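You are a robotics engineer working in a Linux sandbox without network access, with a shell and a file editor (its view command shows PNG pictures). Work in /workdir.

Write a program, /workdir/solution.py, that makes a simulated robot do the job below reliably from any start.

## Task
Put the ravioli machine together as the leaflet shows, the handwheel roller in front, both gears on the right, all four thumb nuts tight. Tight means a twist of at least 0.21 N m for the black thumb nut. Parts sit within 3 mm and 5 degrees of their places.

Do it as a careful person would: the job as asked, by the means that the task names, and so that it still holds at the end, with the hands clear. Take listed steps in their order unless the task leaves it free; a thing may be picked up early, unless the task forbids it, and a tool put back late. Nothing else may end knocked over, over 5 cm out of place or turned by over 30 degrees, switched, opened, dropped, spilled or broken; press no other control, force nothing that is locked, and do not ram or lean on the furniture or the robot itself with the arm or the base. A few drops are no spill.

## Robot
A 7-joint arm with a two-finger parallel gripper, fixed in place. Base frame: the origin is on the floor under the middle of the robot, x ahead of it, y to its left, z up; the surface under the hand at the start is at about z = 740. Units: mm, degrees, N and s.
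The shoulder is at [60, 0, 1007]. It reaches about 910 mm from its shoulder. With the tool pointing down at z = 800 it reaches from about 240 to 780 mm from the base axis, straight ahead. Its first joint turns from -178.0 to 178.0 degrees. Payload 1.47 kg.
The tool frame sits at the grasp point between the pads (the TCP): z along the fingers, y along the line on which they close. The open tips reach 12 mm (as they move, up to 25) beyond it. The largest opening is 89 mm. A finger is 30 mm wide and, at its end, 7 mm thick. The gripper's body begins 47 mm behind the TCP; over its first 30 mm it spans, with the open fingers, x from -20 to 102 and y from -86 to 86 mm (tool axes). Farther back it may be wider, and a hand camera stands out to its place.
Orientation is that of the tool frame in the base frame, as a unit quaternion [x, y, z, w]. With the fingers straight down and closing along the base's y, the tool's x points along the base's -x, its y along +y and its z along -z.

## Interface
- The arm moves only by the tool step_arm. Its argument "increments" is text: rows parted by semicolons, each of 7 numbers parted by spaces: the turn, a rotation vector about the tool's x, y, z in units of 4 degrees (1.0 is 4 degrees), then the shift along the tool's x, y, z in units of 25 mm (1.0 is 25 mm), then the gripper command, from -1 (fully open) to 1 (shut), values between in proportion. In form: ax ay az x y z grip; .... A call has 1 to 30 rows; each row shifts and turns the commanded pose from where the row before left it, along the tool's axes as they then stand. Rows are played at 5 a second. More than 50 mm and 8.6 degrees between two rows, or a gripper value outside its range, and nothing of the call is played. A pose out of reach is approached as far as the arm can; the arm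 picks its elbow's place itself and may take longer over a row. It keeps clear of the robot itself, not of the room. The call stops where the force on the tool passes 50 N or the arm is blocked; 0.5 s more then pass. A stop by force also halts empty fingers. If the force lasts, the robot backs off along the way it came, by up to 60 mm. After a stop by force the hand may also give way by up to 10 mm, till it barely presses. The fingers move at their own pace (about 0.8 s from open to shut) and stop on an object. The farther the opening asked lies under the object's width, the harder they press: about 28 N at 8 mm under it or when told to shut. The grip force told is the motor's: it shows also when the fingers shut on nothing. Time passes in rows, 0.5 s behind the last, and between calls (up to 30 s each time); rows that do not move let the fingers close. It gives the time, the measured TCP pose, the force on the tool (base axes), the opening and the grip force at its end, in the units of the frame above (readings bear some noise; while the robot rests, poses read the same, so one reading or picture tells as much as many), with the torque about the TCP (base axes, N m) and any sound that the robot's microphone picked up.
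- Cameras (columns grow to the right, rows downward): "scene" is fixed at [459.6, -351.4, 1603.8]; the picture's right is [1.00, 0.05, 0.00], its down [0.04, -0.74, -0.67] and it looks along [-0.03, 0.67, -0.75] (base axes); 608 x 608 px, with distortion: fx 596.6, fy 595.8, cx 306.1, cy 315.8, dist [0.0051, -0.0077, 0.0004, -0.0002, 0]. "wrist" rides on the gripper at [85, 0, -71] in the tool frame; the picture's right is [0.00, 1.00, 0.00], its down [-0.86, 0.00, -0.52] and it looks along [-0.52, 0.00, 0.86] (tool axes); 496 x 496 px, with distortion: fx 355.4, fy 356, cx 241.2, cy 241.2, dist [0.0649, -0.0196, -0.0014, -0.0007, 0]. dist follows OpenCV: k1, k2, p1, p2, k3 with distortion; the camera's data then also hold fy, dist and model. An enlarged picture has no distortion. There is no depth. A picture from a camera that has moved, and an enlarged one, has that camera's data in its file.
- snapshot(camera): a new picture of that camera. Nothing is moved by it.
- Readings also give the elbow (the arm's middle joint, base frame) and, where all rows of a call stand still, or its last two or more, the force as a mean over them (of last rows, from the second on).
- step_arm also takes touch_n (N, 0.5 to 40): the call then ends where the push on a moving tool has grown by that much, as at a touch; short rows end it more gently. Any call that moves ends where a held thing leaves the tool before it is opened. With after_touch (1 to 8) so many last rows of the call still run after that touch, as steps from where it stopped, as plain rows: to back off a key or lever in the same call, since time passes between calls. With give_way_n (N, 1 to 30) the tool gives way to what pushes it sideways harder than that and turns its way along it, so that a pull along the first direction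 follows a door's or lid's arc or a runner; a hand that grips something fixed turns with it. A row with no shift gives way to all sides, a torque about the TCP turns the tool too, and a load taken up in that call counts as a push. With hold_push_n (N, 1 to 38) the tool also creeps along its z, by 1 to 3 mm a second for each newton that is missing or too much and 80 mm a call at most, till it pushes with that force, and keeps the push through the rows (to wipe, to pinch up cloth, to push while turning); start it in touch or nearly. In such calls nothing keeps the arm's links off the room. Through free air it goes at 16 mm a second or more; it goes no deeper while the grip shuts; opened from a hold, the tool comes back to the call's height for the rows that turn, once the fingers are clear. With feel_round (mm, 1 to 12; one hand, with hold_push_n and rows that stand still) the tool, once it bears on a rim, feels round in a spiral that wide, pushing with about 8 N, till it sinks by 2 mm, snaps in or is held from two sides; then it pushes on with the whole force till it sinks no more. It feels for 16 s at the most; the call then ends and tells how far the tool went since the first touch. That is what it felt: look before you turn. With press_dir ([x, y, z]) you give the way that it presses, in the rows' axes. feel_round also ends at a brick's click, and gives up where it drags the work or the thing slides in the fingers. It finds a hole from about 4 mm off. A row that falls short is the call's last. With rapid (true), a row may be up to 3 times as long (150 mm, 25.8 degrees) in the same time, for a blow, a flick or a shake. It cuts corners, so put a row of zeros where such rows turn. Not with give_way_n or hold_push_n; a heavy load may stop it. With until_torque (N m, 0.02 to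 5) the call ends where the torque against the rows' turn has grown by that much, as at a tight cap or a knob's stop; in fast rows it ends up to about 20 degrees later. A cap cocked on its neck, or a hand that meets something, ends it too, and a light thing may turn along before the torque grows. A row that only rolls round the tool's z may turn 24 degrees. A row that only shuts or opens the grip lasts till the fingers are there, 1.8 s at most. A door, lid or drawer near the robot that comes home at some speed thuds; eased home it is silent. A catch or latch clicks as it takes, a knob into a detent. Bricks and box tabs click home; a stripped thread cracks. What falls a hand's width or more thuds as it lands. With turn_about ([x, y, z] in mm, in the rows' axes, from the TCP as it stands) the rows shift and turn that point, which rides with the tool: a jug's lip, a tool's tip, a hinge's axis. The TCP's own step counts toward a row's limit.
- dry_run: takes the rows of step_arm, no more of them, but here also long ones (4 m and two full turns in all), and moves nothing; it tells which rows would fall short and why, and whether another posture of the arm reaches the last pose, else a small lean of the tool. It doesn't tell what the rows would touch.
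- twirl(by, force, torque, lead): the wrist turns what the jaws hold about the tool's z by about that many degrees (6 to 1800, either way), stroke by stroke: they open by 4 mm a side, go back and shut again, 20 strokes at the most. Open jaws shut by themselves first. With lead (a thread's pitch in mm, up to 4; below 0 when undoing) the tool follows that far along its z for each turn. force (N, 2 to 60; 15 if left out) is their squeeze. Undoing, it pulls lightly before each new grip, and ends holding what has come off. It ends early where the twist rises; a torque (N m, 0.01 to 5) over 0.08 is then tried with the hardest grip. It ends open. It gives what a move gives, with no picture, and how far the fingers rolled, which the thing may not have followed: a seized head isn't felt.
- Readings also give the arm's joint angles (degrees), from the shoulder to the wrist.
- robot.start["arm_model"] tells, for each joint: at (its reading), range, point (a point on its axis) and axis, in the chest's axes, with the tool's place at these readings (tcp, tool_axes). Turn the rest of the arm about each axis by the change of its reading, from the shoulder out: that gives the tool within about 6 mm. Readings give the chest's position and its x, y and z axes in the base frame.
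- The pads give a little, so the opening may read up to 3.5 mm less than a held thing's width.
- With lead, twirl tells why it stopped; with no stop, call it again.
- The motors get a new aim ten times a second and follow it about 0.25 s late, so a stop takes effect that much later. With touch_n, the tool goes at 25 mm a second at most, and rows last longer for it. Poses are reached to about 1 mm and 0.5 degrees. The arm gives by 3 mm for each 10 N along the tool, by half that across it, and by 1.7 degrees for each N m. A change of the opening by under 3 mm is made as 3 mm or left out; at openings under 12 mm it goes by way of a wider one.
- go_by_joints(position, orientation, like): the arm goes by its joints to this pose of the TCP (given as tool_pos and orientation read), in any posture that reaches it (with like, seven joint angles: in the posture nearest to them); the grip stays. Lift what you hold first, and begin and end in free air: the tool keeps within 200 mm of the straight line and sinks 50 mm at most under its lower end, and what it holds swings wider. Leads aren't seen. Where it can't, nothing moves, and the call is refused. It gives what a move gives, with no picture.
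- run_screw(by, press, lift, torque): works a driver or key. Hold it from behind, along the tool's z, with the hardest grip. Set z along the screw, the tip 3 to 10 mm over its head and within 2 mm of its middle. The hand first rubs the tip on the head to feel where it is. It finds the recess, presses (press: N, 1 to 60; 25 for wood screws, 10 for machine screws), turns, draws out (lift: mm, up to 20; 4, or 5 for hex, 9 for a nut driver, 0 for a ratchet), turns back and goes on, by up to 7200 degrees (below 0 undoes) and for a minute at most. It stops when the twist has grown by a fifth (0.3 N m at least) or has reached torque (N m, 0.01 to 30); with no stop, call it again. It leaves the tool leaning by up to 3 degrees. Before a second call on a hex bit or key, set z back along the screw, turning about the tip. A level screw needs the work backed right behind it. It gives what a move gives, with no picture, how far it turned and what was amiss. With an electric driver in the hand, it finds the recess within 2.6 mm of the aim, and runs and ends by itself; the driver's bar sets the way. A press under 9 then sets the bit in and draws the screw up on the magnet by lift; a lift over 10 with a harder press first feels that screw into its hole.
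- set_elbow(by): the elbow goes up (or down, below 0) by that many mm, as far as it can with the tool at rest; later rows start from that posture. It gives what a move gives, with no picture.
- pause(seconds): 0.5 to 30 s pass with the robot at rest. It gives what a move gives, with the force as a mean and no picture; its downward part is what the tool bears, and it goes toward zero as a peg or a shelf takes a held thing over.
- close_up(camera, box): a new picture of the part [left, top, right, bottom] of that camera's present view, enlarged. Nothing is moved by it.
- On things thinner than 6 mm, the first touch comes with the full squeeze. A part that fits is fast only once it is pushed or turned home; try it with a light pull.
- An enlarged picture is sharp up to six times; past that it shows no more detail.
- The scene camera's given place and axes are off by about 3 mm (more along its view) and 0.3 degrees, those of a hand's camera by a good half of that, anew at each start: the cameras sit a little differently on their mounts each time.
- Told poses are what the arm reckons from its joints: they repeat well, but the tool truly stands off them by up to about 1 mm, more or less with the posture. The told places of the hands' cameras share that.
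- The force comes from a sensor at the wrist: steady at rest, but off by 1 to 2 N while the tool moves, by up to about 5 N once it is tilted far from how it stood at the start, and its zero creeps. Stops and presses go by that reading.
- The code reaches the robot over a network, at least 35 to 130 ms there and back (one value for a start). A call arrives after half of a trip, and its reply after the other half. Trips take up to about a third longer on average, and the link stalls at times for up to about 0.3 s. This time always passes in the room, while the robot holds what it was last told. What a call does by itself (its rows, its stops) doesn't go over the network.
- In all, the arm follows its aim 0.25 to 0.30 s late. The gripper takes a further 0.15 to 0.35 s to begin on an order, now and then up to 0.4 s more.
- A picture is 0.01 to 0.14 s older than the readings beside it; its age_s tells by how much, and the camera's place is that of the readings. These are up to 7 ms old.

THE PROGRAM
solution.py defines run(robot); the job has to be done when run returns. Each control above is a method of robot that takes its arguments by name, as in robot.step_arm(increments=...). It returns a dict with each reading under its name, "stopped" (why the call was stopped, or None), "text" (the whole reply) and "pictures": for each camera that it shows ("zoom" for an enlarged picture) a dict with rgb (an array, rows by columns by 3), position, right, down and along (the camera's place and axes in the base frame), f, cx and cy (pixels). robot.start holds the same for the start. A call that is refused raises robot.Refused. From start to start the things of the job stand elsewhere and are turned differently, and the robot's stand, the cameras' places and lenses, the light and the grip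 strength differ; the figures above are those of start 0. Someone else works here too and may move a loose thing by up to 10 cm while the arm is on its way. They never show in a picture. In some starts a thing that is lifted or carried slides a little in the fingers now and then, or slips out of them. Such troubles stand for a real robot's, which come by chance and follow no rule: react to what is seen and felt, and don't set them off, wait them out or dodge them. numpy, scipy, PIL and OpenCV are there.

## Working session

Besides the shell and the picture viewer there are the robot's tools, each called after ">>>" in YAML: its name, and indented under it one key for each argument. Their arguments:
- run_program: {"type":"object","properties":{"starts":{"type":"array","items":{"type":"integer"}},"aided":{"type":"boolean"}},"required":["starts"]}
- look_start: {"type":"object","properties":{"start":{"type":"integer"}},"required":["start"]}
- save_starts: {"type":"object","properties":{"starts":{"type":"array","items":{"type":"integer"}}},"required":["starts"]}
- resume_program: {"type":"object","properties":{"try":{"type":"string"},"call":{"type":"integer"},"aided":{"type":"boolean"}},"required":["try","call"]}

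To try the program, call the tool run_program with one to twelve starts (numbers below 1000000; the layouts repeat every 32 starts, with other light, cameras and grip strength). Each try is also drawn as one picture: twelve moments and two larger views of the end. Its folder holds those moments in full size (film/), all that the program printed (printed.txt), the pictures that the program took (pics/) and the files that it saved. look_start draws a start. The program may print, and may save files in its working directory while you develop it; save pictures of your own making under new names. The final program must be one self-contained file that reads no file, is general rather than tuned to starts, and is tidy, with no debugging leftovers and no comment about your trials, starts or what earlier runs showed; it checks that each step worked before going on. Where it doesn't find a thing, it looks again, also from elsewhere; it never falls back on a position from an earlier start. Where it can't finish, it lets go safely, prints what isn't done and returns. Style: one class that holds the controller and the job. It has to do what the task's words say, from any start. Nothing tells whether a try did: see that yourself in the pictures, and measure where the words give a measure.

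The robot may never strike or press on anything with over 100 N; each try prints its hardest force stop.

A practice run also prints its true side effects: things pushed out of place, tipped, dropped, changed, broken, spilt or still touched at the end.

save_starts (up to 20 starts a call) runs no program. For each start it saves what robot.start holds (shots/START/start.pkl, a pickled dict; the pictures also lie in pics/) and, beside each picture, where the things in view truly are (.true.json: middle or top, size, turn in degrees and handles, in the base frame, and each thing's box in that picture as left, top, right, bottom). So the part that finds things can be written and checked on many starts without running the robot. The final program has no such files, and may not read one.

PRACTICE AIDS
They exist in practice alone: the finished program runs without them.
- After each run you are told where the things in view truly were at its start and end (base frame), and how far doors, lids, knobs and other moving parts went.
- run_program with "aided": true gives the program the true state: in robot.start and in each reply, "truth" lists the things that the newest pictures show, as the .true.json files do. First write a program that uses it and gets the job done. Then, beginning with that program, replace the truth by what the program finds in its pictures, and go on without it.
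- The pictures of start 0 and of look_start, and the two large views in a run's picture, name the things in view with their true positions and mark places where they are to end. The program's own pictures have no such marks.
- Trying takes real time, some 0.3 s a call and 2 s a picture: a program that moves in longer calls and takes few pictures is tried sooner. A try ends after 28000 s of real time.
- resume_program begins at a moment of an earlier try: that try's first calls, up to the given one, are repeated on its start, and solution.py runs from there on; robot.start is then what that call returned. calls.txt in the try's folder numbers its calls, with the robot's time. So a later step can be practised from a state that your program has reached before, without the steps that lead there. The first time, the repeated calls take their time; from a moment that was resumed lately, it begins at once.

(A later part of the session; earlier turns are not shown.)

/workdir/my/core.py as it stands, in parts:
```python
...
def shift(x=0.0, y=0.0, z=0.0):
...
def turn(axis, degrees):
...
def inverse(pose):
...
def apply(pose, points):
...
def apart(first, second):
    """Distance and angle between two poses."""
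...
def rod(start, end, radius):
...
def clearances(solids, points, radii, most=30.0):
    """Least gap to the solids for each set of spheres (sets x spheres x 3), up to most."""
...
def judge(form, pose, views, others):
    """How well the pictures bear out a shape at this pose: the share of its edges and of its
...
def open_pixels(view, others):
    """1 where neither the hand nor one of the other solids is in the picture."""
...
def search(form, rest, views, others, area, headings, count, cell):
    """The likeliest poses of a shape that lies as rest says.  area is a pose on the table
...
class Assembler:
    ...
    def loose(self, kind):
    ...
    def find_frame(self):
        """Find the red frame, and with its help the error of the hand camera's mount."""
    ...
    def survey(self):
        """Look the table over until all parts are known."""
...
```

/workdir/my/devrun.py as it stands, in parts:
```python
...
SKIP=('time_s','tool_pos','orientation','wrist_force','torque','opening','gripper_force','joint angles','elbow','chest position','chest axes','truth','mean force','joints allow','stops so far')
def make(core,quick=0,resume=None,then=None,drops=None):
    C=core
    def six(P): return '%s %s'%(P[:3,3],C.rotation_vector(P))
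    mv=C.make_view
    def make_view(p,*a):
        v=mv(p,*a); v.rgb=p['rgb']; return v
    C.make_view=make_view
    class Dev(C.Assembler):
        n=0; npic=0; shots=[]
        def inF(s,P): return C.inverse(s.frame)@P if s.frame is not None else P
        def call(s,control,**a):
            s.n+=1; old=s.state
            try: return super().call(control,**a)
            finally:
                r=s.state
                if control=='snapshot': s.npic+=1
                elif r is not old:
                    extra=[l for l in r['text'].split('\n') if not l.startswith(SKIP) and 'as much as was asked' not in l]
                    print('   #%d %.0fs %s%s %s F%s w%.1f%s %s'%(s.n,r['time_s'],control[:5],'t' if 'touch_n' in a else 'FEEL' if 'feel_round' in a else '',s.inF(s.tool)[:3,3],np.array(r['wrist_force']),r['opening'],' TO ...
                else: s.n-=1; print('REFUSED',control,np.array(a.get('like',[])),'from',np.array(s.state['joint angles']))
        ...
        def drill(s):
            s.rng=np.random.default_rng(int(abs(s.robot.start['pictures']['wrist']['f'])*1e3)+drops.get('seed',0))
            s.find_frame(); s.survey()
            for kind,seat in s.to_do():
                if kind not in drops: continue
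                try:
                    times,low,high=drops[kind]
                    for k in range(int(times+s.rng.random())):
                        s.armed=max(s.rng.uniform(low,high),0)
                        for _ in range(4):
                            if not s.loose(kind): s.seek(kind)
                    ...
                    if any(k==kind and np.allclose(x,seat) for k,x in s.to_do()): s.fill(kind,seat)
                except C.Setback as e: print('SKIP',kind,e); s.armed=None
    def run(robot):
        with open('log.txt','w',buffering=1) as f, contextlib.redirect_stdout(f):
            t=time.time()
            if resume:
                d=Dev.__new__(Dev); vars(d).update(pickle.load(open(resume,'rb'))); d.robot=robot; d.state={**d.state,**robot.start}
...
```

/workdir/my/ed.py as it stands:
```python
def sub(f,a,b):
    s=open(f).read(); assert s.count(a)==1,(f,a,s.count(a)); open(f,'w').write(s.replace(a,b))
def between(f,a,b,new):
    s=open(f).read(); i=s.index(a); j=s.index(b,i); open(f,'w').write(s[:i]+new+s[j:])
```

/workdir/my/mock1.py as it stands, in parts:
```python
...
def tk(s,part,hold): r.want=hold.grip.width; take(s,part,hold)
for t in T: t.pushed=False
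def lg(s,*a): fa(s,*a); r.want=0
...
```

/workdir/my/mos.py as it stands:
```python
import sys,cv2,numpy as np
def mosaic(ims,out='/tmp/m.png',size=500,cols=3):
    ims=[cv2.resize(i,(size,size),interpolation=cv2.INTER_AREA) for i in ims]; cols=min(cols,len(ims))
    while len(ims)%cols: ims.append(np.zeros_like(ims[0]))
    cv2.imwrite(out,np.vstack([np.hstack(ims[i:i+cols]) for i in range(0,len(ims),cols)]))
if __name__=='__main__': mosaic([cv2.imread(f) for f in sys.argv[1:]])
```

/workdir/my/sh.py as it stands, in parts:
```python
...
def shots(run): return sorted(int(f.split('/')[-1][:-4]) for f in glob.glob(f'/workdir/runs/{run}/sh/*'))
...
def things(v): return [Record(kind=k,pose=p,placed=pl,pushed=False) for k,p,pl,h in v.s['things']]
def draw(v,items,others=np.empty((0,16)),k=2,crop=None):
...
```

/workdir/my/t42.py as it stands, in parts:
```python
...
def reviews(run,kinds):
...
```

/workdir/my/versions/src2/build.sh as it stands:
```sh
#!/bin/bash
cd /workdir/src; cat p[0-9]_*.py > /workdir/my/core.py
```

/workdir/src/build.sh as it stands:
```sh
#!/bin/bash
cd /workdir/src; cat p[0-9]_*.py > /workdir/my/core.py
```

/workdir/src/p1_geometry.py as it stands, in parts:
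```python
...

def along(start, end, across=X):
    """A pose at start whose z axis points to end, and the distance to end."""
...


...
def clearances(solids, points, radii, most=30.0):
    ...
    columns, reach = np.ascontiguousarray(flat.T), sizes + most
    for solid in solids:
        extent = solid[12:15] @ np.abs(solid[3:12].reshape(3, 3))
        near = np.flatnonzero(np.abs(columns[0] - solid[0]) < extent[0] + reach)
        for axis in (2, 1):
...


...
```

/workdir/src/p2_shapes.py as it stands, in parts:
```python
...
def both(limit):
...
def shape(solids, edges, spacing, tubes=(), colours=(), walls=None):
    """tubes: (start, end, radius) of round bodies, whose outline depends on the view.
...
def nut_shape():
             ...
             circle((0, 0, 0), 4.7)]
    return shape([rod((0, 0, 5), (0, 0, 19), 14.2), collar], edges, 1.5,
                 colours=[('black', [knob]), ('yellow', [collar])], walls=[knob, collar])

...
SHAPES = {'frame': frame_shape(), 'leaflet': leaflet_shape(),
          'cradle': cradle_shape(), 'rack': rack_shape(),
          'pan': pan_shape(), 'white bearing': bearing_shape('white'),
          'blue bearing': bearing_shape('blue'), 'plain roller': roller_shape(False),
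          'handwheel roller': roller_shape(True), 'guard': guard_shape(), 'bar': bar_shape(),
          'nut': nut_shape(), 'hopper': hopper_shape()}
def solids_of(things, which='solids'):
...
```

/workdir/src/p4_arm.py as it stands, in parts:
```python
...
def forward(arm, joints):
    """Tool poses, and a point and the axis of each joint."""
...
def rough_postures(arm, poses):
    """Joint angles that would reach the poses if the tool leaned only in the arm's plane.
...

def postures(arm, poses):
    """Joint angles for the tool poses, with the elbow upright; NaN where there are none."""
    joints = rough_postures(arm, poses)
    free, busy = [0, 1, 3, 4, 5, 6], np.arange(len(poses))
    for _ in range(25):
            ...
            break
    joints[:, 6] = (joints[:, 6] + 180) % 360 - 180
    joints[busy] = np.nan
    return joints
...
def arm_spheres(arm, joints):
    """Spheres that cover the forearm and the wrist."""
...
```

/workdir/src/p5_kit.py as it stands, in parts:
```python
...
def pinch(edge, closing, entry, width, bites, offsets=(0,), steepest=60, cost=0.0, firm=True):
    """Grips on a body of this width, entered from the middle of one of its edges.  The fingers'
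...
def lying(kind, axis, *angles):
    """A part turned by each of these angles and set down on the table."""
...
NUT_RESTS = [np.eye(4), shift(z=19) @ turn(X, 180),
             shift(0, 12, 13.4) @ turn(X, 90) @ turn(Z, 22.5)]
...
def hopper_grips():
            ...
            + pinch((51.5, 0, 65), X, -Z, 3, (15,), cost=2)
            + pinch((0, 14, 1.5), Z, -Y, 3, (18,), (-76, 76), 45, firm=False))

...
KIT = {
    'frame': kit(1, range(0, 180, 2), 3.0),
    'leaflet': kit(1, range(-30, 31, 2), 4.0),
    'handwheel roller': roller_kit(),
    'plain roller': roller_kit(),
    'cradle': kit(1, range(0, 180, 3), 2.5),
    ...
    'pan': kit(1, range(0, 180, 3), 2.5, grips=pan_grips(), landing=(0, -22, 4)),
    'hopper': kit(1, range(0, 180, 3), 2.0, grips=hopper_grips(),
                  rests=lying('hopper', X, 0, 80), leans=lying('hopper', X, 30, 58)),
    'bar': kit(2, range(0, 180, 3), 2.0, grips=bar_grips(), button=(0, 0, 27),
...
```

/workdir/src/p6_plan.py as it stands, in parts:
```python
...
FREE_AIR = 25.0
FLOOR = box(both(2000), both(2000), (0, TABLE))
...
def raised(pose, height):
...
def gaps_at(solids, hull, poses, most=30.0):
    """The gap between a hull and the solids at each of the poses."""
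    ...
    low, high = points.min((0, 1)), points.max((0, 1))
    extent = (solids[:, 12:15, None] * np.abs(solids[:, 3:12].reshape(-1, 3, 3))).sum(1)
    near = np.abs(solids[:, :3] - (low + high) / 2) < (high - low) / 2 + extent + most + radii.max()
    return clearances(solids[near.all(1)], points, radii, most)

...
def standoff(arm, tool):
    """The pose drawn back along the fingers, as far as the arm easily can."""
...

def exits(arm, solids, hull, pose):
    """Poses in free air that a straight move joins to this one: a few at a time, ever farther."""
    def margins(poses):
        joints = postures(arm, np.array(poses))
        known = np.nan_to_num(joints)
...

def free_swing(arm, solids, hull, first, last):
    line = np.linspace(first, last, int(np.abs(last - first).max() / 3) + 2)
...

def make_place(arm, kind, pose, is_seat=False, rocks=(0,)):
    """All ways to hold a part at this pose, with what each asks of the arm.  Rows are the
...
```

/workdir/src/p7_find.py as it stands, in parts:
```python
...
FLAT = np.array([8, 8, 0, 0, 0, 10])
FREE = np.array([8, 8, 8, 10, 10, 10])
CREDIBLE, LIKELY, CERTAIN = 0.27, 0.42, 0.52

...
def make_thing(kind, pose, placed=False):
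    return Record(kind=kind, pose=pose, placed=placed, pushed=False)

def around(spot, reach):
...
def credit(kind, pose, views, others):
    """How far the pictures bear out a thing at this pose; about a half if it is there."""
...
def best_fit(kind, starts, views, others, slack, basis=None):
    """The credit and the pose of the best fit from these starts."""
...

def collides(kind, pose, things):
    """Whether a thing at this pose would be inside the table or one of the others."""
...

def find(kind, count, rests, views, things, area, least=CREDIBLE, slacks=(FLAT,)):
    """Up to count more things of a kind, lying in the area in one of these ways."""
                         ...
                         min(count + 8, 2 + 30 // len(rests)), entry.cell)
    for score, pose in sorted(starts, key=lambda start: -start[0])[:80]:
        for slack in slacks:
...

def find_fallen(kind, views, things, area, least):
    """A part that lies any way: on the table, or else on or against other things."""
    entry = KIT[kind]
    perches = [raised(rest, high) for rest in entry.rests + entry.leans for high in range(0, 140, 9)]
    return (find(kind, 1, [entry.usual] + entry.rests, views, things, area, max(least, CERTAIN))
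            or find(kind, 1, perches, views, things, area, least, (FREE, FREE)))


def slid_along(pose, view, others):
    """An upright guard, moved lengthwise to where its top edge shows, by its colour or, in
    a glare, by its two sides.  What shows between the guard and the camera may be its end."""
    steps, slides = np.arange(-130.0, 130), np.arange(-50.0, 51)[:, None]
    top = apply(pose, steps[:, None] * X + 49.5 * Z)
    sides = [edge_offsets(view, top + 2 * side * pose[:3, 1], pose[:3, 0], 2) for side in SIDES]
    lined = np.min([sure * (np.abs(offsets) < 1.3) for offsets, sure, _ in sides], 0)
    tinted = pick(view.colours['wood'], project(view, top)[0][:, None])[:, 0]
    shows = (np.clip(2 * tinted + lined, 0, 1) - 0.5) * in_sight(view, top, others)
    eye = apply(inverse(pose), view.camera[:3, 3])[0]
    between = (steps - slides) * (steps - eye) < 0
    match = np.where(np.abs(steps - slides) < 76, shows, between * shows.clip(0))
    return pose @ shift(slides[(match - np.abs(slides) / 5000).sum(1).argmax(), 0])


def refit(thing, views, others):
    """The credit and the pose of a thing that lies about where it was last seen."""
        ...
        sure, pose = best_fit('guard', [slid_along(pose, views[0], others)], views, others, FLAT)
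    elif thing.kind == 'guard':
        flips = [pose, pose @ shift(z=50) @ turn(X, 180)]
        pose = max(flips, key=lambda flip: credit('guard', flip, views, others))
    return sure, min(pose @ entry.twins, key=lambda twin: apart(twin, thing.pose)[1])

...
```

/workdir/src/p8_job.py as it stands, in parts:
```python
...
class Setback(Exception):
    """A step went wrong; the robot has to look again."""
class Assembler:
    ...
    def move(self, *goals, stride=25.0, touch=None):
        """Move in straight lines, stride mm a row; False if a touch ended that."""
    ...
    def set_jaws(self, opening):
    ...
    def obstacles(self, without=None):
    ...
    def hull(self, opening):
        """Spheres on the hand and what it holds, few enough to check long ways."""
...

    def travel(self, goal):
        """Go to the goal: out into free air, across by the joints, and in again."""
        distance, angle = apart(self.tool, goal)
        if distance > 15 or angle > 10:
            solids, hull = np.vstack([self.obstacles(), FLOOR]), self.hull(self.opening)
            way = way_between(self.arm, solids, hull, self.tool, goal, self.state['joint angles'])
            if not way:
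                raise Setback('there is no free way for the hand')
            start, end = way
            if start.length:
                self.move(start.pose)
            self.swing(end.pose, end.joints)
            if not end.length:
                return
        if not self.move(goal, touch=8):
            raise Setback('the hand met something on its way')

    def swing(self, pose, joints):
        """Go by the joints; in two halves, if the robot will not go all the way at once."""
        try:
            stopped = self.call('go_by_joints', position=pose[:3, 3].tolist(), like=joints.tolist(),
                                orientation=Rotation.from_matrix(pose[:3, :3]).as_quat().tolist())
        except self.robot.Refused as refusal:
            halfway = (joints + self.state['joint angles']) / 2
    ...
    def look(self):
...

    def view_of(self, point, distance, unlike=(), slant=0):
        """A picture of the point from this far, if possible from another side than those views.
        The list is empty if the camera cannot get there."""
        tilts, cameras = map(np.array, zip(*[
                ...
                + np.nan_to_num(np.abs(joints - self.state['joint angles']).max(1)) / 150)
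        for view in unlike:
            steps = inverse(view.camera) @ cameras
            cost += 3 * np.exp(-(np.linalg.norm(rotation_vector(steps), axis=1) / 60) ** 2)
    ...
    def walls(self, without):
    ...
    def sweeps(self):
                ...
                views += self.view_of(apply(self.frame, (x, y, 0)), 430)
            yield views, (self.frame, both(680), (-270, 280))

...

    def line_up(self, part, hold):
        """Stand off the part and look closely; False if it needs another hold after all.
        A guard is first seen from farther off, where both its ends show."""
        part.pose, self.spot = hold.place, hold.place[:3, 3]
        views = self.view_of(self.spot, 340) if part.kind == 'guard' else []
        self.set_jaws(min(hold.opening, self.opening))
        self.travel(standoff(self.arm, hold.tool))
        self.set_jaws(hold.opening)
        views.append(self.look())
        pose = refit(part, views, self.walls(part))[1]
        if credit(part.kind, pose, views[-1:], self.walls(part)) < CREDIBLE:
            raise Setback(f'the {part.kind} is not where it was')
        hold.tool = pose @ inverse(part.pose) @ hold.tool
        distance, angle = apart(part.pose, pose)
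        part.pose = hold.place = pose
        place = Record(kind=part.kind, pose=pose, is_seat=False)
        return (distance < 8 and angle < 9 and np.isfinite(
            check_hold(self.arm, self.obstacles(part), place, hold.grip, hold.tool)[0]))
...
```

```bash
cd /workdir/src; PYTHONPATH=/workdir/my python - <<'E'
from ed import *
# seeded postures
between('p4_arm.py','def postures(','    free, busy','''def postures(arm, poses, near=None):
    """Joint angles for the tool poses, near these or else with the elbow upright; NaN where
    there are none."""
    joints = rough_postures(arm, poses) if near is None else np.full((len(poses), 7), near, float)
''')
sub('p4_arm.py','''    joints[:, 6] = (joints[:, 6] + 180) % 360 - 180
''','''    if near is None:
        joints[:, 6] = (joints[:, 6] + 180) % 360 - 180
''')
sub('p6_plan.py','def exits(arm, solids, hull, pose):','def exits(arm, solids, hull, pose, posture):')
sub('p6_plan.py','joints = postures(arm, np.array(poses))','joints = postures(arm, np.array(poses), posture)')
between('p6_plan.py','def free_swing','def make_place','''def free_swing(arm, solids, hull, first, last, margin):
    line = np.linspace(first, last, int(np.abs(last - first).max() / 3) + 2)
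    return (clearances(solids, *arm_spheres(arm, line)).min() > margin - 15
            and gaps_at(solids, hull, forward(arm, line)[0]).min() > margin)


def way_between(arm, solids, hull, pose, goal, joints):
    """The nearest exits from the pose and from the goal that a free swing of the joints links."""
    starts, ends, last = [], [], postures(arm, goal[None])[0]
    if np.isnan(last).any():
        return None
    for new_starts, new_ends in zip(exits(arm, solids, hull, pose, joints),
                                    exits(arm, solids, hull, goal, last)):
        new_ends = [end for end in new_ends if end.easy]
        starts += new_starts
        pairs = [*itertools.product(starts, new_ends), *itertools.product(new_starts, ends)]
        ends += new_ends
        for start, end in sorted(pairs, key=lambda pair: pair[0].length + pair[1].length):
            if free_swing(arm, solids, hull, start.joints, end.joints, FREE_AIR - 5):
                return start, end
    return None


''')
between('p8_job.py','    def travel(','    def swing(','''    def travel(self, goal):
        """Go to the goal: out into free air, across by the joints, and in again."""
        distance, angle = apart(self.tool, goal)
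        there = (distance > 15 or angle > 10) and self.cross_over(goal)
        if not there and not self.move(goal, touch=8):
            raise Setback('the hand met something on its way')

    def cross_over(self, goal):
        """Go to the free air next to the goal; whether that is the goal itself."""
        room = self.arm, np.vstack([self.obstacles(), FLOOR]), self.hull(self.opening)
        for _ in range(3):
            way = way_between(*room, self.tool, goal, self.state['joint angles'])
            if not way:
                break
            start, end = way
            if start.length:
                self.move(start.pose)
            if free_swing(*room, self.state['joint angles'], end.joints, FREE_AIR / 2):
                self.swing(end.pose, end.joints)
                return not end.length
        raise Setback('there is no free way for the hand')

''')
# nut silhouettes
sub('p2_shapes.py','''    return shape([rod((0, 0, 5), (0, 0, 19), 14.2), collar], edges, 1.5,
                 colours=[('black', [knob]), ('yellow', [collar])], walls=[knob, collar])''',
'''    tubes = [((0, 0, 5), (0, 0, 19), 14), ((0, 0, 0), (0, 0, 5), 9)]
    return shape([rod((0, 0, 5), (0, 0, 19), 14.2), collar], edges, 1.5, tubes,
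                 [('black', [knob]), ('yellow', [collar])], [knob, collar])''')
# hopper upside down
sub('p5_kit.py','''            + pinch((0, 14, 1.5), Z''','''            + pinch((0, 15, 0), np.cross(X, slant), -slant, 3, (18,), steepest=30, firm=False)
            + pinch((0, 14, 1.5), Z''')
sub('p5_kit.py','''grips=hopper_grips(),
                  rests=lying('hopper', X, 0, 80), leans''','''grips=hopper_grips(), brinks=lying('hopper', X, 130),
                  rests=lying('hopper', X, 0, 80, 180), leans''')
# bench limits, flips
sub('p7_find.py','''CREDIBLE, LIKELY''','''# The part of the table where things can be, in the frame's axes.
BENCH = both(680), (-270, 280)
CREDIBLE, LIKELY''')
sub('p8_job.py','(self.frame, both(680), (-270, 280))','(self.frame, *BENCH)')
sub('p7_find.py','''def collides(''','''def on_bench(pose, frame):
    return all(low < at < high for at, (low, high) in zip((inverse(frame) @ pose)[:2, 3], BENCH))


def collides(''')
sub('p7_find.py','''    for score, pose in sorted(starts,''','''    starts = [start for start in starts if kind == 'leaflet' or on_bench(start[1], things[0].pose)]
    for score, pose in sorted(starts,''')
between('p7_find.py','def find_fallen','def slid_along','''def find_fallen(kind, views, things, area, least):
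    """A part that lies any way: on the table, on or against other things, or on the machine."""
    entry, machine = KIT[kind], around(things[0].pose[:3, 3], 120)
    found = find(kind, 1, [entry.usual] + entry.rests, views, things, area, max(least, CERTAIN))
    for where, heights in ((area, range(0, 50, 9)), (machine, range(54, 150, 9))):
        perches = [raised(rest, high) for rest in entry.rests + entry.leans for high in heights]
        found = found or find(kind, 1, perches, views, things, where, least, (FREE, FREE))
    for part in found:
        part.fallen = True
    return found


def right_way_up(kind, pose, views, others):
    """Of a block's pose and the same upside down, the one that explains more of the edges."""
    def support(choice):
        found = judge(SHAPES[kind], choice, views, others)
        return (found.edges - 0.2) * found.seen

    height = SHAPES[kind].points[:, 2].max()
    return max(pose, pose @ shift(z=height) @ turn(X, 180), key=support)


''')
sub('p7_find.py','''    elif thing.kind == 'guard':
        flips = [pose, pose @ shift(z=50) @ turn(X, 180)]
        pose = max(flips, key=lambda flip: credit('guard', flip, views, others))
''','')
sub('p7_find.py','pushed=False)','pushed=False, fallen=False)')
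sub('p8_job.py','''    def view_of(self, point, distance, unlike=(), slant=0):
        """A picture of the point from this far, if possible from another side than those views.
        The list is empty if the camera cannot get there."""''','''    def view_of(self, point, distance, unlike=(), slant=0, line=(0, 0, 0)):
        """A picture of the point from this far, if possible from another side than those views,
        at this slant and along this line.  The list is empty if the camera cannot get there."""''')
sub('p8_job.py','''        for view in unlike:
''','''        cost -= 12 * np.abs(cameras[:, :3, 2] @ line)
        for view in unlike:
''')
between('p8_job.py','    def line_up(','''        if credit(part.kind, pose, views[-1:]''','''    def line_up(self, part, hold):
        """Stand off the part and look closely; False if it needs another hold after all.
        A guard is first seen from where both its ends show, a fallen bearing along its groove."""
        part.pose, self.spot = hold.place, hold.place[:3, 3]
        views, unsure = [], part.fallen and 'bearing' in part.kind
        if unsure:
            views = self.view_of(apply(part.pose, 11 * Z), 260, slant=48, line=part.pose[:3, 0])
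        if part.kind == 'guard':
            views, unsure = self.view_of(self.spot, 340), part.pose[2, 2] < 0.9
        self.set_jaws(min(hold.opening, self.opening))
        self.travel(standoff(self.arm, hold.tool))
        self.set_jaws(hold.opening)
        views.append(self.look())
        pose = refit(part, views, self.walls(part))[1]
        if unsure:
            pose = right_way_up(part.kind, pose, views, self.walls(part))
''')
f='/workdir/my/devrun.py'
sub(f,'''            s.n+=1; old=s.state
''','''            s.n+=1; old=s.state
            if time.time()>T0[0]+wall: raise TimeoutError('wall guard')
''')
sub(f,'drops=None):\n','drops=None,wall=3000):\n    T0=[time.time()]\n')
sub(f,'''            t=time.time()
            if resume''','''            t=T0[0]=time.time()
            if resume''')
sub(f,'''except C.Setback as e: print('SKIP',kind,e); s.armed=None''','''except C.Setback as e: print('SKIP',kind,e); s.armed=None; return''')
sub('/workdir/my/sh.py','pushed=False)','pushed=False,fallen=False)')
sub('/workdir/my/mock1.py','t.pushed=False','t.pushed=t.fallen=False')
E
sh build.sh; cd ../my; export OMP_NUM_THREADS=1; timeout 500 python mock1.py 2; tail -2 /tmp/mock/2/log.txt; grep -c Setback /tmp/mock/2/log.txt
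cat > t44.py <<'E'
from t42 import *
for r in (41,96,103):
    for run,ns,kind,P,c in reviews('032_start%d'%r,('nut',)):
        V=[view(run,n) for n in ns]; T=things(V[-1]); o=solids_of(T,'walls'); s,p=best_fit(kind,[P@turn(Z,a) for a in (0,11,22,33)],V,o,FLAT); print(r,ns[0],c,'%.2f %.2f'%(best_fit(kind,[P],V,o,FLAT)[0],s),{k:round(float(x),2) for k,x in vars(judge(SHAPES[kind],p,V,o)).items()})
run='032_start103'; V=[view(run,n) for n in (759,761)]; T=things(V[-1]); o=solids_of(T,'walls')
for t in find('nut',1,NUT_RESTS,V,T,around(apply(T[0].pose,(-254,-155,0)),130),0.1): print(six(inverse(T[0].pose)@t.pose),credit('nut',t.pose,V,o),judge(SHAPES['nut'],t.pose,V,o))
run='032_start41'; V=[view(run,n) for n in [k for k in shots(run) if k>131][:4]]; T=things(V[-1]); o=solids_of(T,'walls'); k='white bearing'
for t in find_fallen(k,V,T,around(apply(T[0].pose,(-89,-11,0)),220),0.1): print(six(inverse(T[0].pose)@t.pose),credit(k,t.pose,V,o),judge(SHAPES[k],t.pose,V,o))
E
python t44.py
```

```text
The machine is put together.
END robot 652s wall 102s
0
41 718 74 0.74 0.74 {'edges': 0.85, 'colour': 0.99, 'seen': 1.93}
41 749 48 0.53 0.53 {'edges': 0.66, 'colour': 0.77, 'seen': 5.56}
96 529 64 0.65 0.65 {'edges': 0.82, 'colour': 0.81, 'seen': 2.82}
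96 558 64 0.67 0.67 {'edges': 0.83, 'colour': 0.82, 'seen': 3.06}
96 586 53 0.55 0.55 {'edges': 0.68, 'colour': 0.78, 'seen': 5.65}
96 620 70 0.73 0.73 {'edges': 0.81, 'colour': 0.94, 'seen': 3.94}
96 670 49 0.53 0.53 {'edges': 0.67, 'colour': 0.75, 'seen': 5.48}
103 680 72 0.71 0.72 {'edges': 0.82, 'colour': 0.99, 'seen': 1.75}
103 710 64 0.65 0.65 {'edges': 0.81, 'colour': 0.82, 'seen': 2.66}
[-253.1 -163.1   13.4] [ -13.9 -113.1 -109.8] 0.5128461373043055 namespace(edges=np.float64(0.6820229560747255), colour=np.float64(0.7487016544796359), seen=2.605769230769231)
[191.6 -25.3  41.9] [89.  -2.7 -3.2] 0.27357229474708017 namespace(edges=np.float64(0.3732307072711647), colour=np.float64(0.8042649061260438), seen=1.4095744680851063)
```

```bash
cd /workdir/my; cat > t44.py <<'E'
from t42 import *
run='032_start41'; V=[view(run,n) for n in [k for k in shots(run) if k>131][:4]]; T=things(V[-1]); o=solids_of(T,'walls'); k='white bearing'; F=T[0].pose
print([(apply(inverse(F),t['centre']).round(),t['tilt']) for t in V[2].s['truth'] if 'white' in t['name']])
for h in (9,10):
  for sc,p in search(SHAPES[k],raised(BEARING_RESTS[2],h),V,o,around(apply(F,(0,0,0)),220),range(0,360,10),4,1.5):
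    print(h,'%.2f'%sc,(inverse(F)@p)[:3,3],end=' ')
    for sl in (FLAT,FREE):
        s,q=best_fit(k,[p],V,o,sl); j=judge(SHAPES[k],q,V,o); print('c%.2f e%.2f col%.2f s%.1f'%(s,j.edges,j.colour,j.seen),collides(k,q,T),end=' ')
    print()
E
python t44.py
```

```text
[(array([-85.,  26.,  87.]), 0), (array([22., 57., 24.]), 90), (array([-112., -114.,   11.]), 0), (array([-85., -26.,  87.]), 0)]
9 0.60 [224.9 -43.4  21.5] c0.24 e0.34 col0.73 s1.4 False c0.24 e0.34 col0.72 s1.4 False 
9 0.58 [234.4 -44.5  21.5] c0.23 e0.33 col0.74 s1.4 False c0.23 e0.33 col0.73 s1.4 False 
9 0.57 [262.3 -31.4  21.5] c0.19 e0.24 col0.87 s1.5 False c0.21 e0.26 col0.90 s1.5 False 
9 0.56 [272.9 -31.4  21.5] c0.18 e0.23 col0.90 s1.5 False c0.19 e0.24 col0.90 s1.4 False 
10 0.60 [222.8 -43.4  22.5] c0.24 e0.34 col0.73 s1.4 False c0.24 e0.34 col0.72 s1.4 False 
10 0.59 [232.3 -44.5  22.5] c0.23 e0.33 col0.74 s1.4 False c0.23 e0.33 col0.73 s1.4 False 
10 0.56 [238.3 -29.4  22.5] c0.24 e0.32 col0.87 s1.1 False c0.24 e0.33 col0.88 s1.1 False 
10 0.56 [270.8 -31.4  22.5] c0.18 e0.23 col0.90 s1.5 False c0.19 e0.24 col0.90 s1.4 False 
```

```bash
cd /workdir/src; PYTHONPATH=/workdir/my python - <<'E'
from ed import *
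between('p7_find.py','def find(kind','def right_way_up','''def masking(things, kind, height):
    """The solids that a part which lies at this height is not to be looked for on."""
    solids = solids_of([thing for thing in things if thing.kind != kind], 'walls')
    alike = solids_of([thing for thing in things if thing.kind == kind], 'walls')
    tops = solids[:, 2] + extents(solids)[:, 2]
    return np.vstack([solids[tops > height + 16] if height else solids, alike])


def find(kind, count, rests, views, things, area, least=CREDIBLE, heights=()):
    """Up to count more things of a kind, lying in the area in one of these ways; with heights,
    about so and about that high over the table."""
    others, entry, starts, found = solids_of(things, 'walls'), KIT[kind], [], []
    for rest, height in itertools.product(rests, heights or [0]):
        headings = entry.headings if rest[2, 2] > 0.9 else range(0, 360, entry.headings.step)
        starts += search(SHAPES[kind], raised(rest, height), views, masking(things, kind, height),
                         area, headings, 3 if heights else count + 8, entry.cell)
    starts = [start for start in starts if kind == 'leaflet' or on_bench(start[1], things[0].pose)]
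    for score, pose in sorted(starts, key=lambda start: -start[0])[:80]:
        for slack in (FREE, FREE) if heights else (FLAT,):
            sure, pose = best_fit(kind, [pose], views, others, slack)
        if sure > least:
            found.append((sure + 0.3 * score, pose))
    new = []
    for _, pose in sorted(found, key=lambda entry: -entry[0]):
        if len(new) < count and not collides(kind, pose, things + new):
            new.append(make_thing(kind, pose))
    return new


def find_fallen(kind, views, things, area, least):
    """A part that lies any way: on the table, on or against other things, or on the machine."""
    entry, machine = KIT[kind], around(things[0].pose[:3, 3], 120)
    found = find(kind, 1, [entry.usual] + entry.rests, views, things, area, max(least, CERTAIN))
    for where, heights in ((area, range(0, 50, 9)), (machine, range(9, 150, 9))):
        if not found and np.linalg.norm((where[0] - area[0])[:3, 3]) < 1.5 * area[1][1]:
            found = find(kind, 1, entry.rests + entry.leans, views, things, where, least, heights)
    for part in found:
        part.fallen = True
    return found


''')
sub('p7_find.py','0.42, 0.52','0.42, 0.5')
sub('p1_geometry.py','''def along(''','''def extents(solids):
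    """Half sizes of the upright boxes around the solids."""
    return (solids[:, 12:15, None] * np.abs(solids[:, 3:12].reshape(-1, 3, 3))).sum(1)


def along(''')
sub('p1_geometry.py','''    for solid in solids:
        extent = solid[12:15] @ np.abs(solid[3:12].reshape(3, 3))
''','''    for solid, extent in zip(solids, extents(solids)):
''')
between('p6_plan.py','''    extent = (solids''','''    return clearances(solids[near''','''    reach = (high - low) / 2 + extents(solids) + most + radii.max()
    near = np.abs(solids[:, :3] - (low + high) / 2) < reach
''')
E
sh build.sh; cd ../my; cat > t44.py <<'E'
from t42 import *
run='032_start41'; V=[view(run,n) for n in [k for k in shots(run) if k>131][:4]]; T=things(V[-1]); o=solids_of(T,'walls'); k='white bearing'
for W,r in ((V[:2],130),(V,220)):
  t0=time.time()
  for t in find_fallen(k,W,T,around(apply(T[0].pose,(-89,-11,0)),r),0.27): print(six(inverse(T[0].pose)@t.pose),credit(k,t.pose,W,o),judge(SHAPES[k],t.pose,W,o),time.time()-t0)
E
export OMP_NUM_THREADS=1; python t44.py & python t30.py hopper 0 2 0 1 2 | cut -c1-200; wait
```

```text
0 w3 t18>stage(130) t42 way 280,95 | w3 t40>stage(80) t10 way 150,220 | w3 t70>seat t10 way 95,150 c1.0 drop0 [ 50.   6.   0. 117.  -1.  47. -84.] 13s
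1 w3 t10>stage(130) t40 way 25,25 | w3 t40>stage(80) t10 way 150,220 | w3 t70>seat t10 way 0,95 c1.0 drop0 [  5.  19.   0.  95.   1.  76. -85.] 12s
2 NONE 4s
[-112.9 -108.6   43.9] [-32.5 174.4 -20.6] 0.36467053308373565 namespace(edges=np.float64(0.4729835037371957), colour=np.float64(0.8302049504634299), seen=1.75) 14.77470088005066
[191.6 -25.3  41.9] [89.  -2.7 -3.2] 0.27357229474708017 namespace(edges=np.float64(0.3732307072711647), colour=np.float64(0.8042649061260438), seen=1.4095744680851063) 41.636571645736694
```

```bash
cd /workdir/my; cat > t44.py <<'E'
from t42 import *
run='032_start41'; V=[view(run,n) for n in [k for k in shots(run) if k>131][:4]]; T=things(V[-1]); o=solids_of(T,'walls'); k='white bearing'; F=T[0].pose
for sc,p in search(SHAPES[k],raised(BEARING_RESTS[2],9),V,masking(T,k,9),around(apply(F,(22,57,0)),30),range(0,360,10),2,1.5):
    print('%.2f'%sc,(inverse(F)@p)[:3,3],end=' ')
    s,q=best_fit(k,[p],V,o,FREE); j=judge(SHAPES[k],q,V,o); print('c%.2f e%.2f col%.2f s%.1f'%(s,j.edges,j.colour,j.seen),collides(k,q,T))
ims=[]
for v in V[:3]:
    m=open_pixels(v,masking(T,k,9)); v.rgb=(v.rgb*(0.4+0.6*m[...,None])).astype('u1'); ims.append(draw(v,[(k,q)],k=1))
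cv2.imwrite('/tmp/m.png',np.hstack(ims))
E
python t44.py
```

```text
0.19 [21.9 87.4 21.5] c0.09 e0.23 col0.13 s3.6 False
0.11 [16.8 87.1 21.5] c0.10 e0.22 col0.24 s3.2 True
```

View /tmp/m.png

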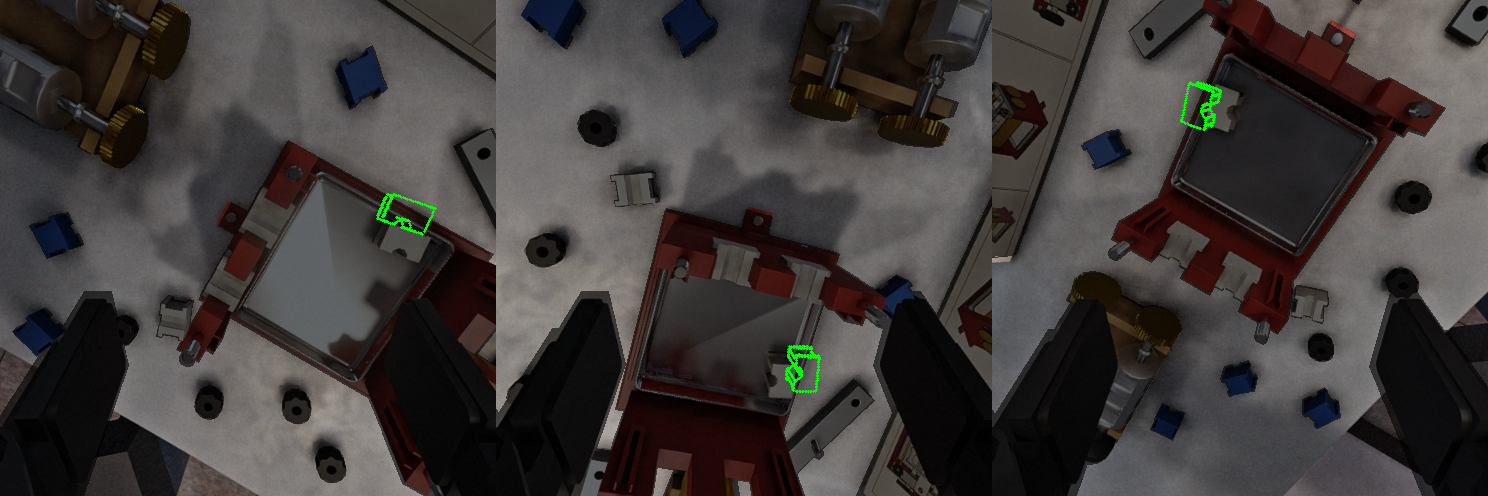

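```bash
cd /workdir/src; sed -i 's/tops > height + 16/tops > TABLE + height + 20/' p7_find.py; sh build.sh; cd ../my; cat > t44.py <<'E'
from t42 import *
run='032_start41'; V=[view(run,n) for n in [k for k in shots(run) if k>131][:4]]; T=things(V[-1]); o=solids_of(T,'walls'); k='white bearing'
for W,r in ((V[:2],130),(V,220)):
  t0=time.time()
  for t in find_fallen(k,W,T,around(apply(T[0].pose,(-89,-11,0)),r),0.27): print(six(inverse(T[0].pose)@t.pose),credit(k,t.pose,W,o),judge(SHAPES[k],t.pose,W,o),time.time()-t0)
E
export OMP_NUM_THREADS=1; python t44.py; time python t40.py 030 | tr '|' '\n' | awk '$3+0>5' | tr '\n' '|'
cat > /workdir/solution.py <<'E'
import sys; sys.path.insert(0,'/workdir/my')
import core as C, devrun, numpy as np
def then(s):
    s.find_frame(); s.survey()
    for p in s.loose('white bearing')+s.loose('blue bearing')[:2]:
        V=s.view_of(C.apply(p.pose,11*C.Z),260,slant=48,line=p.pose[:3,0]); o=s.walls(p)
        P=C.refit(p,V,o)[1]; J=[C.judge(C.SHAPES[p.kind],q,V,o) for q in (P,P@C.shift(z=22)@C.turn(C.X,180))]
        print('FLIP',s.n,p.kind[0],'%.2f'%abs(V[0].camera[:3,2]@P[:3,0]),*['%.2f/%.2f'%(j.edges,(j.edges-.2)*j.seen) for j in J])
run = devrun.make(C, then=then)
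E
```

```text
[22.  68.7 24.4] [ 62.8  72.9 -61.3] 0.4987461045867366 namespace(edges=np.float64(0.7177409019788894), colour=np.float64(0.6623429701137596), seen=2.526595744680851) 14.837955951690674
[21.6 68.6 25. ] [ 62.4  74.  -61.9] 0.52665834601244 namespace(edges=np.float64(0.7030695428768268), colour=np.float64(0.7021461586422041), seen=4.414893617021277) 42.36269402503967
 68#138 gua 12s 0.57 e1/1 | 68#175 gua 12s 0.62 e0/3 | 68#549 bar 8s 0.72 e1/1 | 68#751 hop 16s 0.63 e15/0 | 77#105 gua 13s 0.71 e1/0 | 77#135 gua 14s 0.77 e3/3 | 77#152 gua 13s 0.75 e1/0 | 77#402 gua 14s 0.79 e3/2 | 77#431 gua 13s 0.77 e2/1 | 77#629 hop 15s 0.64 e1/0|
real	1m35.741s
user	2m51.720s
sys	0m1.820s
```

>>> run_program:
  starts: [43,103]
  aided: true

```text
start 43: the program ran to its end; ended at 86 s after 39 calls; force stops 0; side effects: none; picture: runs/033_start43/film.png
truly, at the start (base frame, mm): white lower bearing middle [494.0, 467.0, 751.0], turned 100.0 degrees; blue upper bearing middle [728.0, 165.0, 751.0], turned -161.0 degrees; white lower bearing middle [444.0, 328.0, 751.0], turned 42.0 degrees; blue upper bearing middle [489.0, 84.0, 751.0], turned 14.0 degrees; white lower bearing middle [405.0, 517.0, 751.0], turned -1.0 degrees; blue upper bearing middle [434.0, 400.0, 751.0], turned 112.0 degrees; white lower bearing middle [413.0, 258.0, 751.0], turned 114.0 degrees; blue upper bearing middle [436.0, 139.0, 751.0], turned -90.0 degrees; handwheel roller middle [555.0, 298.0, 776.0], turned -99.0 degrees; plain roller middle [631.0, 271.0, 776.0], turned -99.0 degrees; catch pan middle [466.0, -470.0, 750.0], turned 9.0 degrees; yellow finger guard middle [696.0, -281.0, 771.0], turned -86.0 degrees; clamp bar middle [444.0, -160.0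, 754.0], turned -86.0 degrees; yellow finger guard middle [736.0, -278.0, 771.0], turned -86.0 degrees; clamp bar middle [566.0, -256.0, 754.0], turned -77.0 degrees; filling hopper middle [684.0, -136.0, 772.0], turned 13.0 degrees
truly, at the end (base frame, mm): white lower bearing middle [494.0, 467.0, 751.0], turned 100.0 degrees; blue upper bearing middle [728.0, 165.0, 751.0], turned -161.0 degrees; white lower bearing middle [444.0, 328.0, 751.0], turned 42.0 degrees; blue upper bearing middle [489.0, 84.0, 751.0], turned 14.0 degrees; white lower bearing middle [405.0, 517.0, 751.0], turned -1.0 degrees; blue upper bearing middle [434.0, 400.0, 751.0], turned 112.0 degrees; white lower bearing middle [413.0, 258.0, 751.0], turned 114.0 degrees; blue upper bearing middle [436.0, 139.0, 751.0], turned -90.0 degrees; handwheel roller middle [555.0, 298.0, 776.0], turned -99.0 degrees; plain roller middle [631.0, 271.0, 776.0], turned -99.0 degrees; catch pan middle [466.0, -470.0, 750.0], turned 9.0 degrees; yellow finger guard middle [696.0, -281.0, 771.0], turned -86.0 degrees; clamp bar middle [444.0, -160.0, 754.0], turned -86.0 degrees; yellow finger guard middle [736.0, -278.0, 771.0], turned -86.0 degrees; clamp bar middle [566.0, -256.0, 754.0], turned -77.0 degrees; filling hopper middle [684.0, -136.0, 772.0], turned 13.0 degrees

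start 103: the program ran to its end; ended at 99 s after 42 calls; force stops 0; side effects: none; picture: runs/033_start103/film.png
truly, at the start (base frame, mm): white lower bearing middle [9.0, 659.0, 751.0], turned -70.0 degrees; blue upper bearing middle [233.0, 484.0, 751.0], turned 131.0 degrees; white lower bearing middle [443.0, 585.0, 751.0], turned -116.0 degrees; blue upper bearing middle [188.0, 655.0, 751.0], turned 137.0 degrees; white lower bearing middle [253.0, 421.0, 751.0], turned -18.0 degrees; blue upper bearing middle [288.0, 460.0, 751.0], turned 25.0 degrees; white lower bearing middle [128.0, 569.0, 751.0], turned 138.0 degrees; blue upper bearing middle [114.0, 637.0, 751.0], turned 81.0 degrees; handwheel roller middle [279.0, 684.0, 776.0], turned -45.0 degrees; plain roller middle [345.0, 731.0, 776.0], turned -45.0 degrees; catch pan middle [723.0, 23.0, 750.0], turned -50.0 degrees; yellow finger guard middle [695.0, 205.0, 771.0], turned -48.0 degrees; clamp bar middle [379.0, 228.0, 754.0], turned 41.0 degrees; yellow finger guard middle [725.0, 231.0, 771.0], turned -48.0 degrees; clamp bar middle [579.0, 171.0, 754.0], turned -26.0 degrees; filling hopper middle [634.0, 345.0, 772.0], turned 47.0 degrees
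truly, at the end (base frame, mm): white lower bearing middle [9.0, 659.0, 751.0], turned -70.0 degrees; blue upper bearing middle [233.0, 484.0, 751.0], turned 131.0 degrees; white lower bearing middle [443.0, 585.0, 751.0], turned -116.0 degrees; blue upper bearing middle [188.0, 655.0, 751.0], turned 137.0 degrees; white lower bearing middle [253.0, 421.0, 751.0], turned -18.0 degrees; blue upper bearing middle [288.0, 460.0, 751.0], turned 25.0 degrees; white lower bearing middle [128.0, 569.0, 751.0], turned 138.0 degrees; blue upper bearing middle [114.0, 637.0, 751.0], turned 81.0 degrees; handwheel roller middle [279.0, 684.0, 776.0], turned -45.0 degrees; plain roller middle [345.0, 731.0, 776.0], turned -45.0 degrees; catch pan middle [723.0, 23.0, 750.0], turned -50.0 degrees; yellow finger guard middle [695.0, 205.0, 771.0], turned -48.0 degrees; clamp bar middle [379.0, 228.0, 754.0], turned 41.0 degrees; yellow finger guard middle [725.0, 231.0, 771.0], turned -48.0 degrees; clamp bar middle [579.0, 171.0, 754.0], turned -26.0 degrees; filling hopper middle [634.0, 345.0, 772.0], turned 47.0 degrees
```

```bash
cd /workdir/my; grep -h 'FLIP\|END\|Error' ../runs/033*/log.txt; python - <<'E'
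from sh import *
ims=[]
for run in ('033_start43','033_start103'):
    for n in shots(run)[-6:]:
        v=view(run,n); ims.append(cv2.resize(v.rgb[196:286,196:286,::-1],(250,250),interpolation=cv2.INTER_CUBIC))
cv2.imwrite('/tmp/m.png',np.vstack([np.hstack(ims[:6]),np.hstack(ims[6:])]))
E
```

```text
FLIP 25 w 0.70 0.78/0.82 0.68/0.50
FLIP 29 w 0.71 0.75/0.76 0.67/0.50
FLIP 31 w 0.74 0.73/0.75 0.61/0.45
FLIP 34 w 0.70 0.71/0.72 0.65/0.47
FLIP 36 b 0.73 0.75/0.95 0.54/0.77
FLIP 38 b 0.74 0.78/1.10 0.57/0.90
END robot 99s wall 127s
FLIP 25 w 0.74 0.70/0.70 0.63/0.46
FLIP 29 w 0.75 0.68/0.72 0.58/0.45
FLIP 31 w 0.75 0.71/0.76 0.61/0.48
FLIP 33 w 0.68 0.68/0.67 0.58/0.40
FLIP 35 b 0.69 0.67/0.81 0.47/0.61
FLIP 37 b 0.74 0.70/0.95 0.51/0.76
END robot 86s wall 112s
```

View /tmp/m.png

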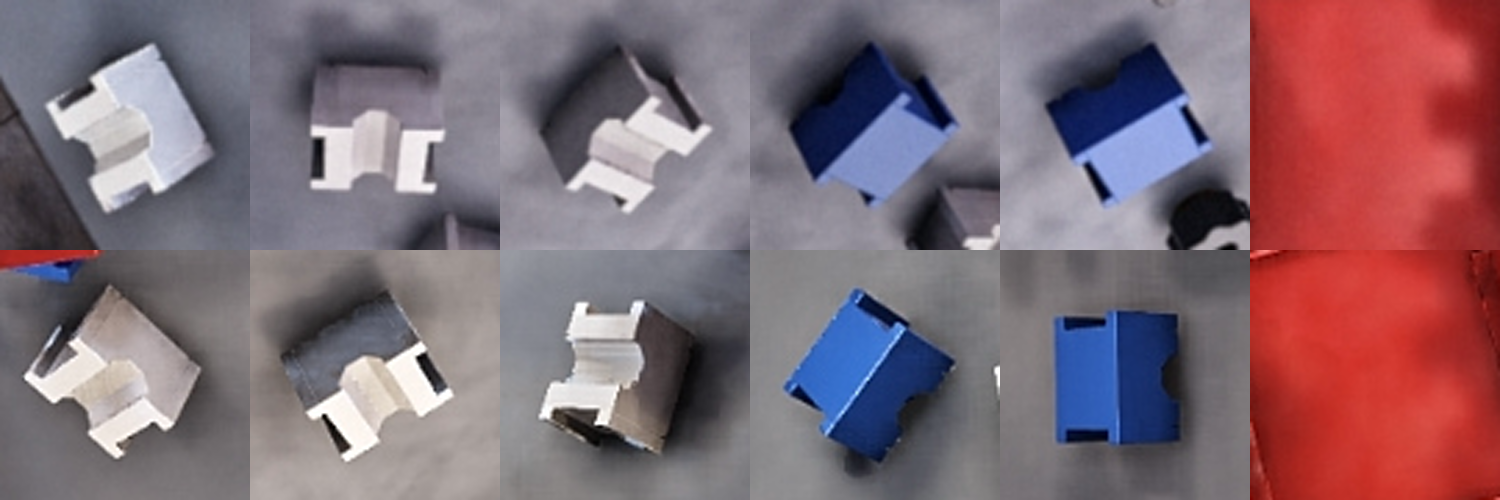

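```bash
cat > /workdir/solution.py <<'E'
import sys; sys.path.insert(0,'/workdir/my')
import core, devrun
run = devrun.make(core, quick=4, wall=4500, drops={'pan':(0.3,-0.5,0.5),'white bearing':(0.6,-0.2,0.9),'plain roller':(0.5,-1,0.4),'handwheel roller':(0.5,-1,0.4),'blue bearing':(0.4,-0.2,0.9),'guard':(0.8,-1,0.3),'bar':(0.5,-0.3,0.6),'nut':(0.5,-0.2,0.8),'hopper':(0.7,-0.3,0.5),'seed':2})
E
```

```text
(no output)
```

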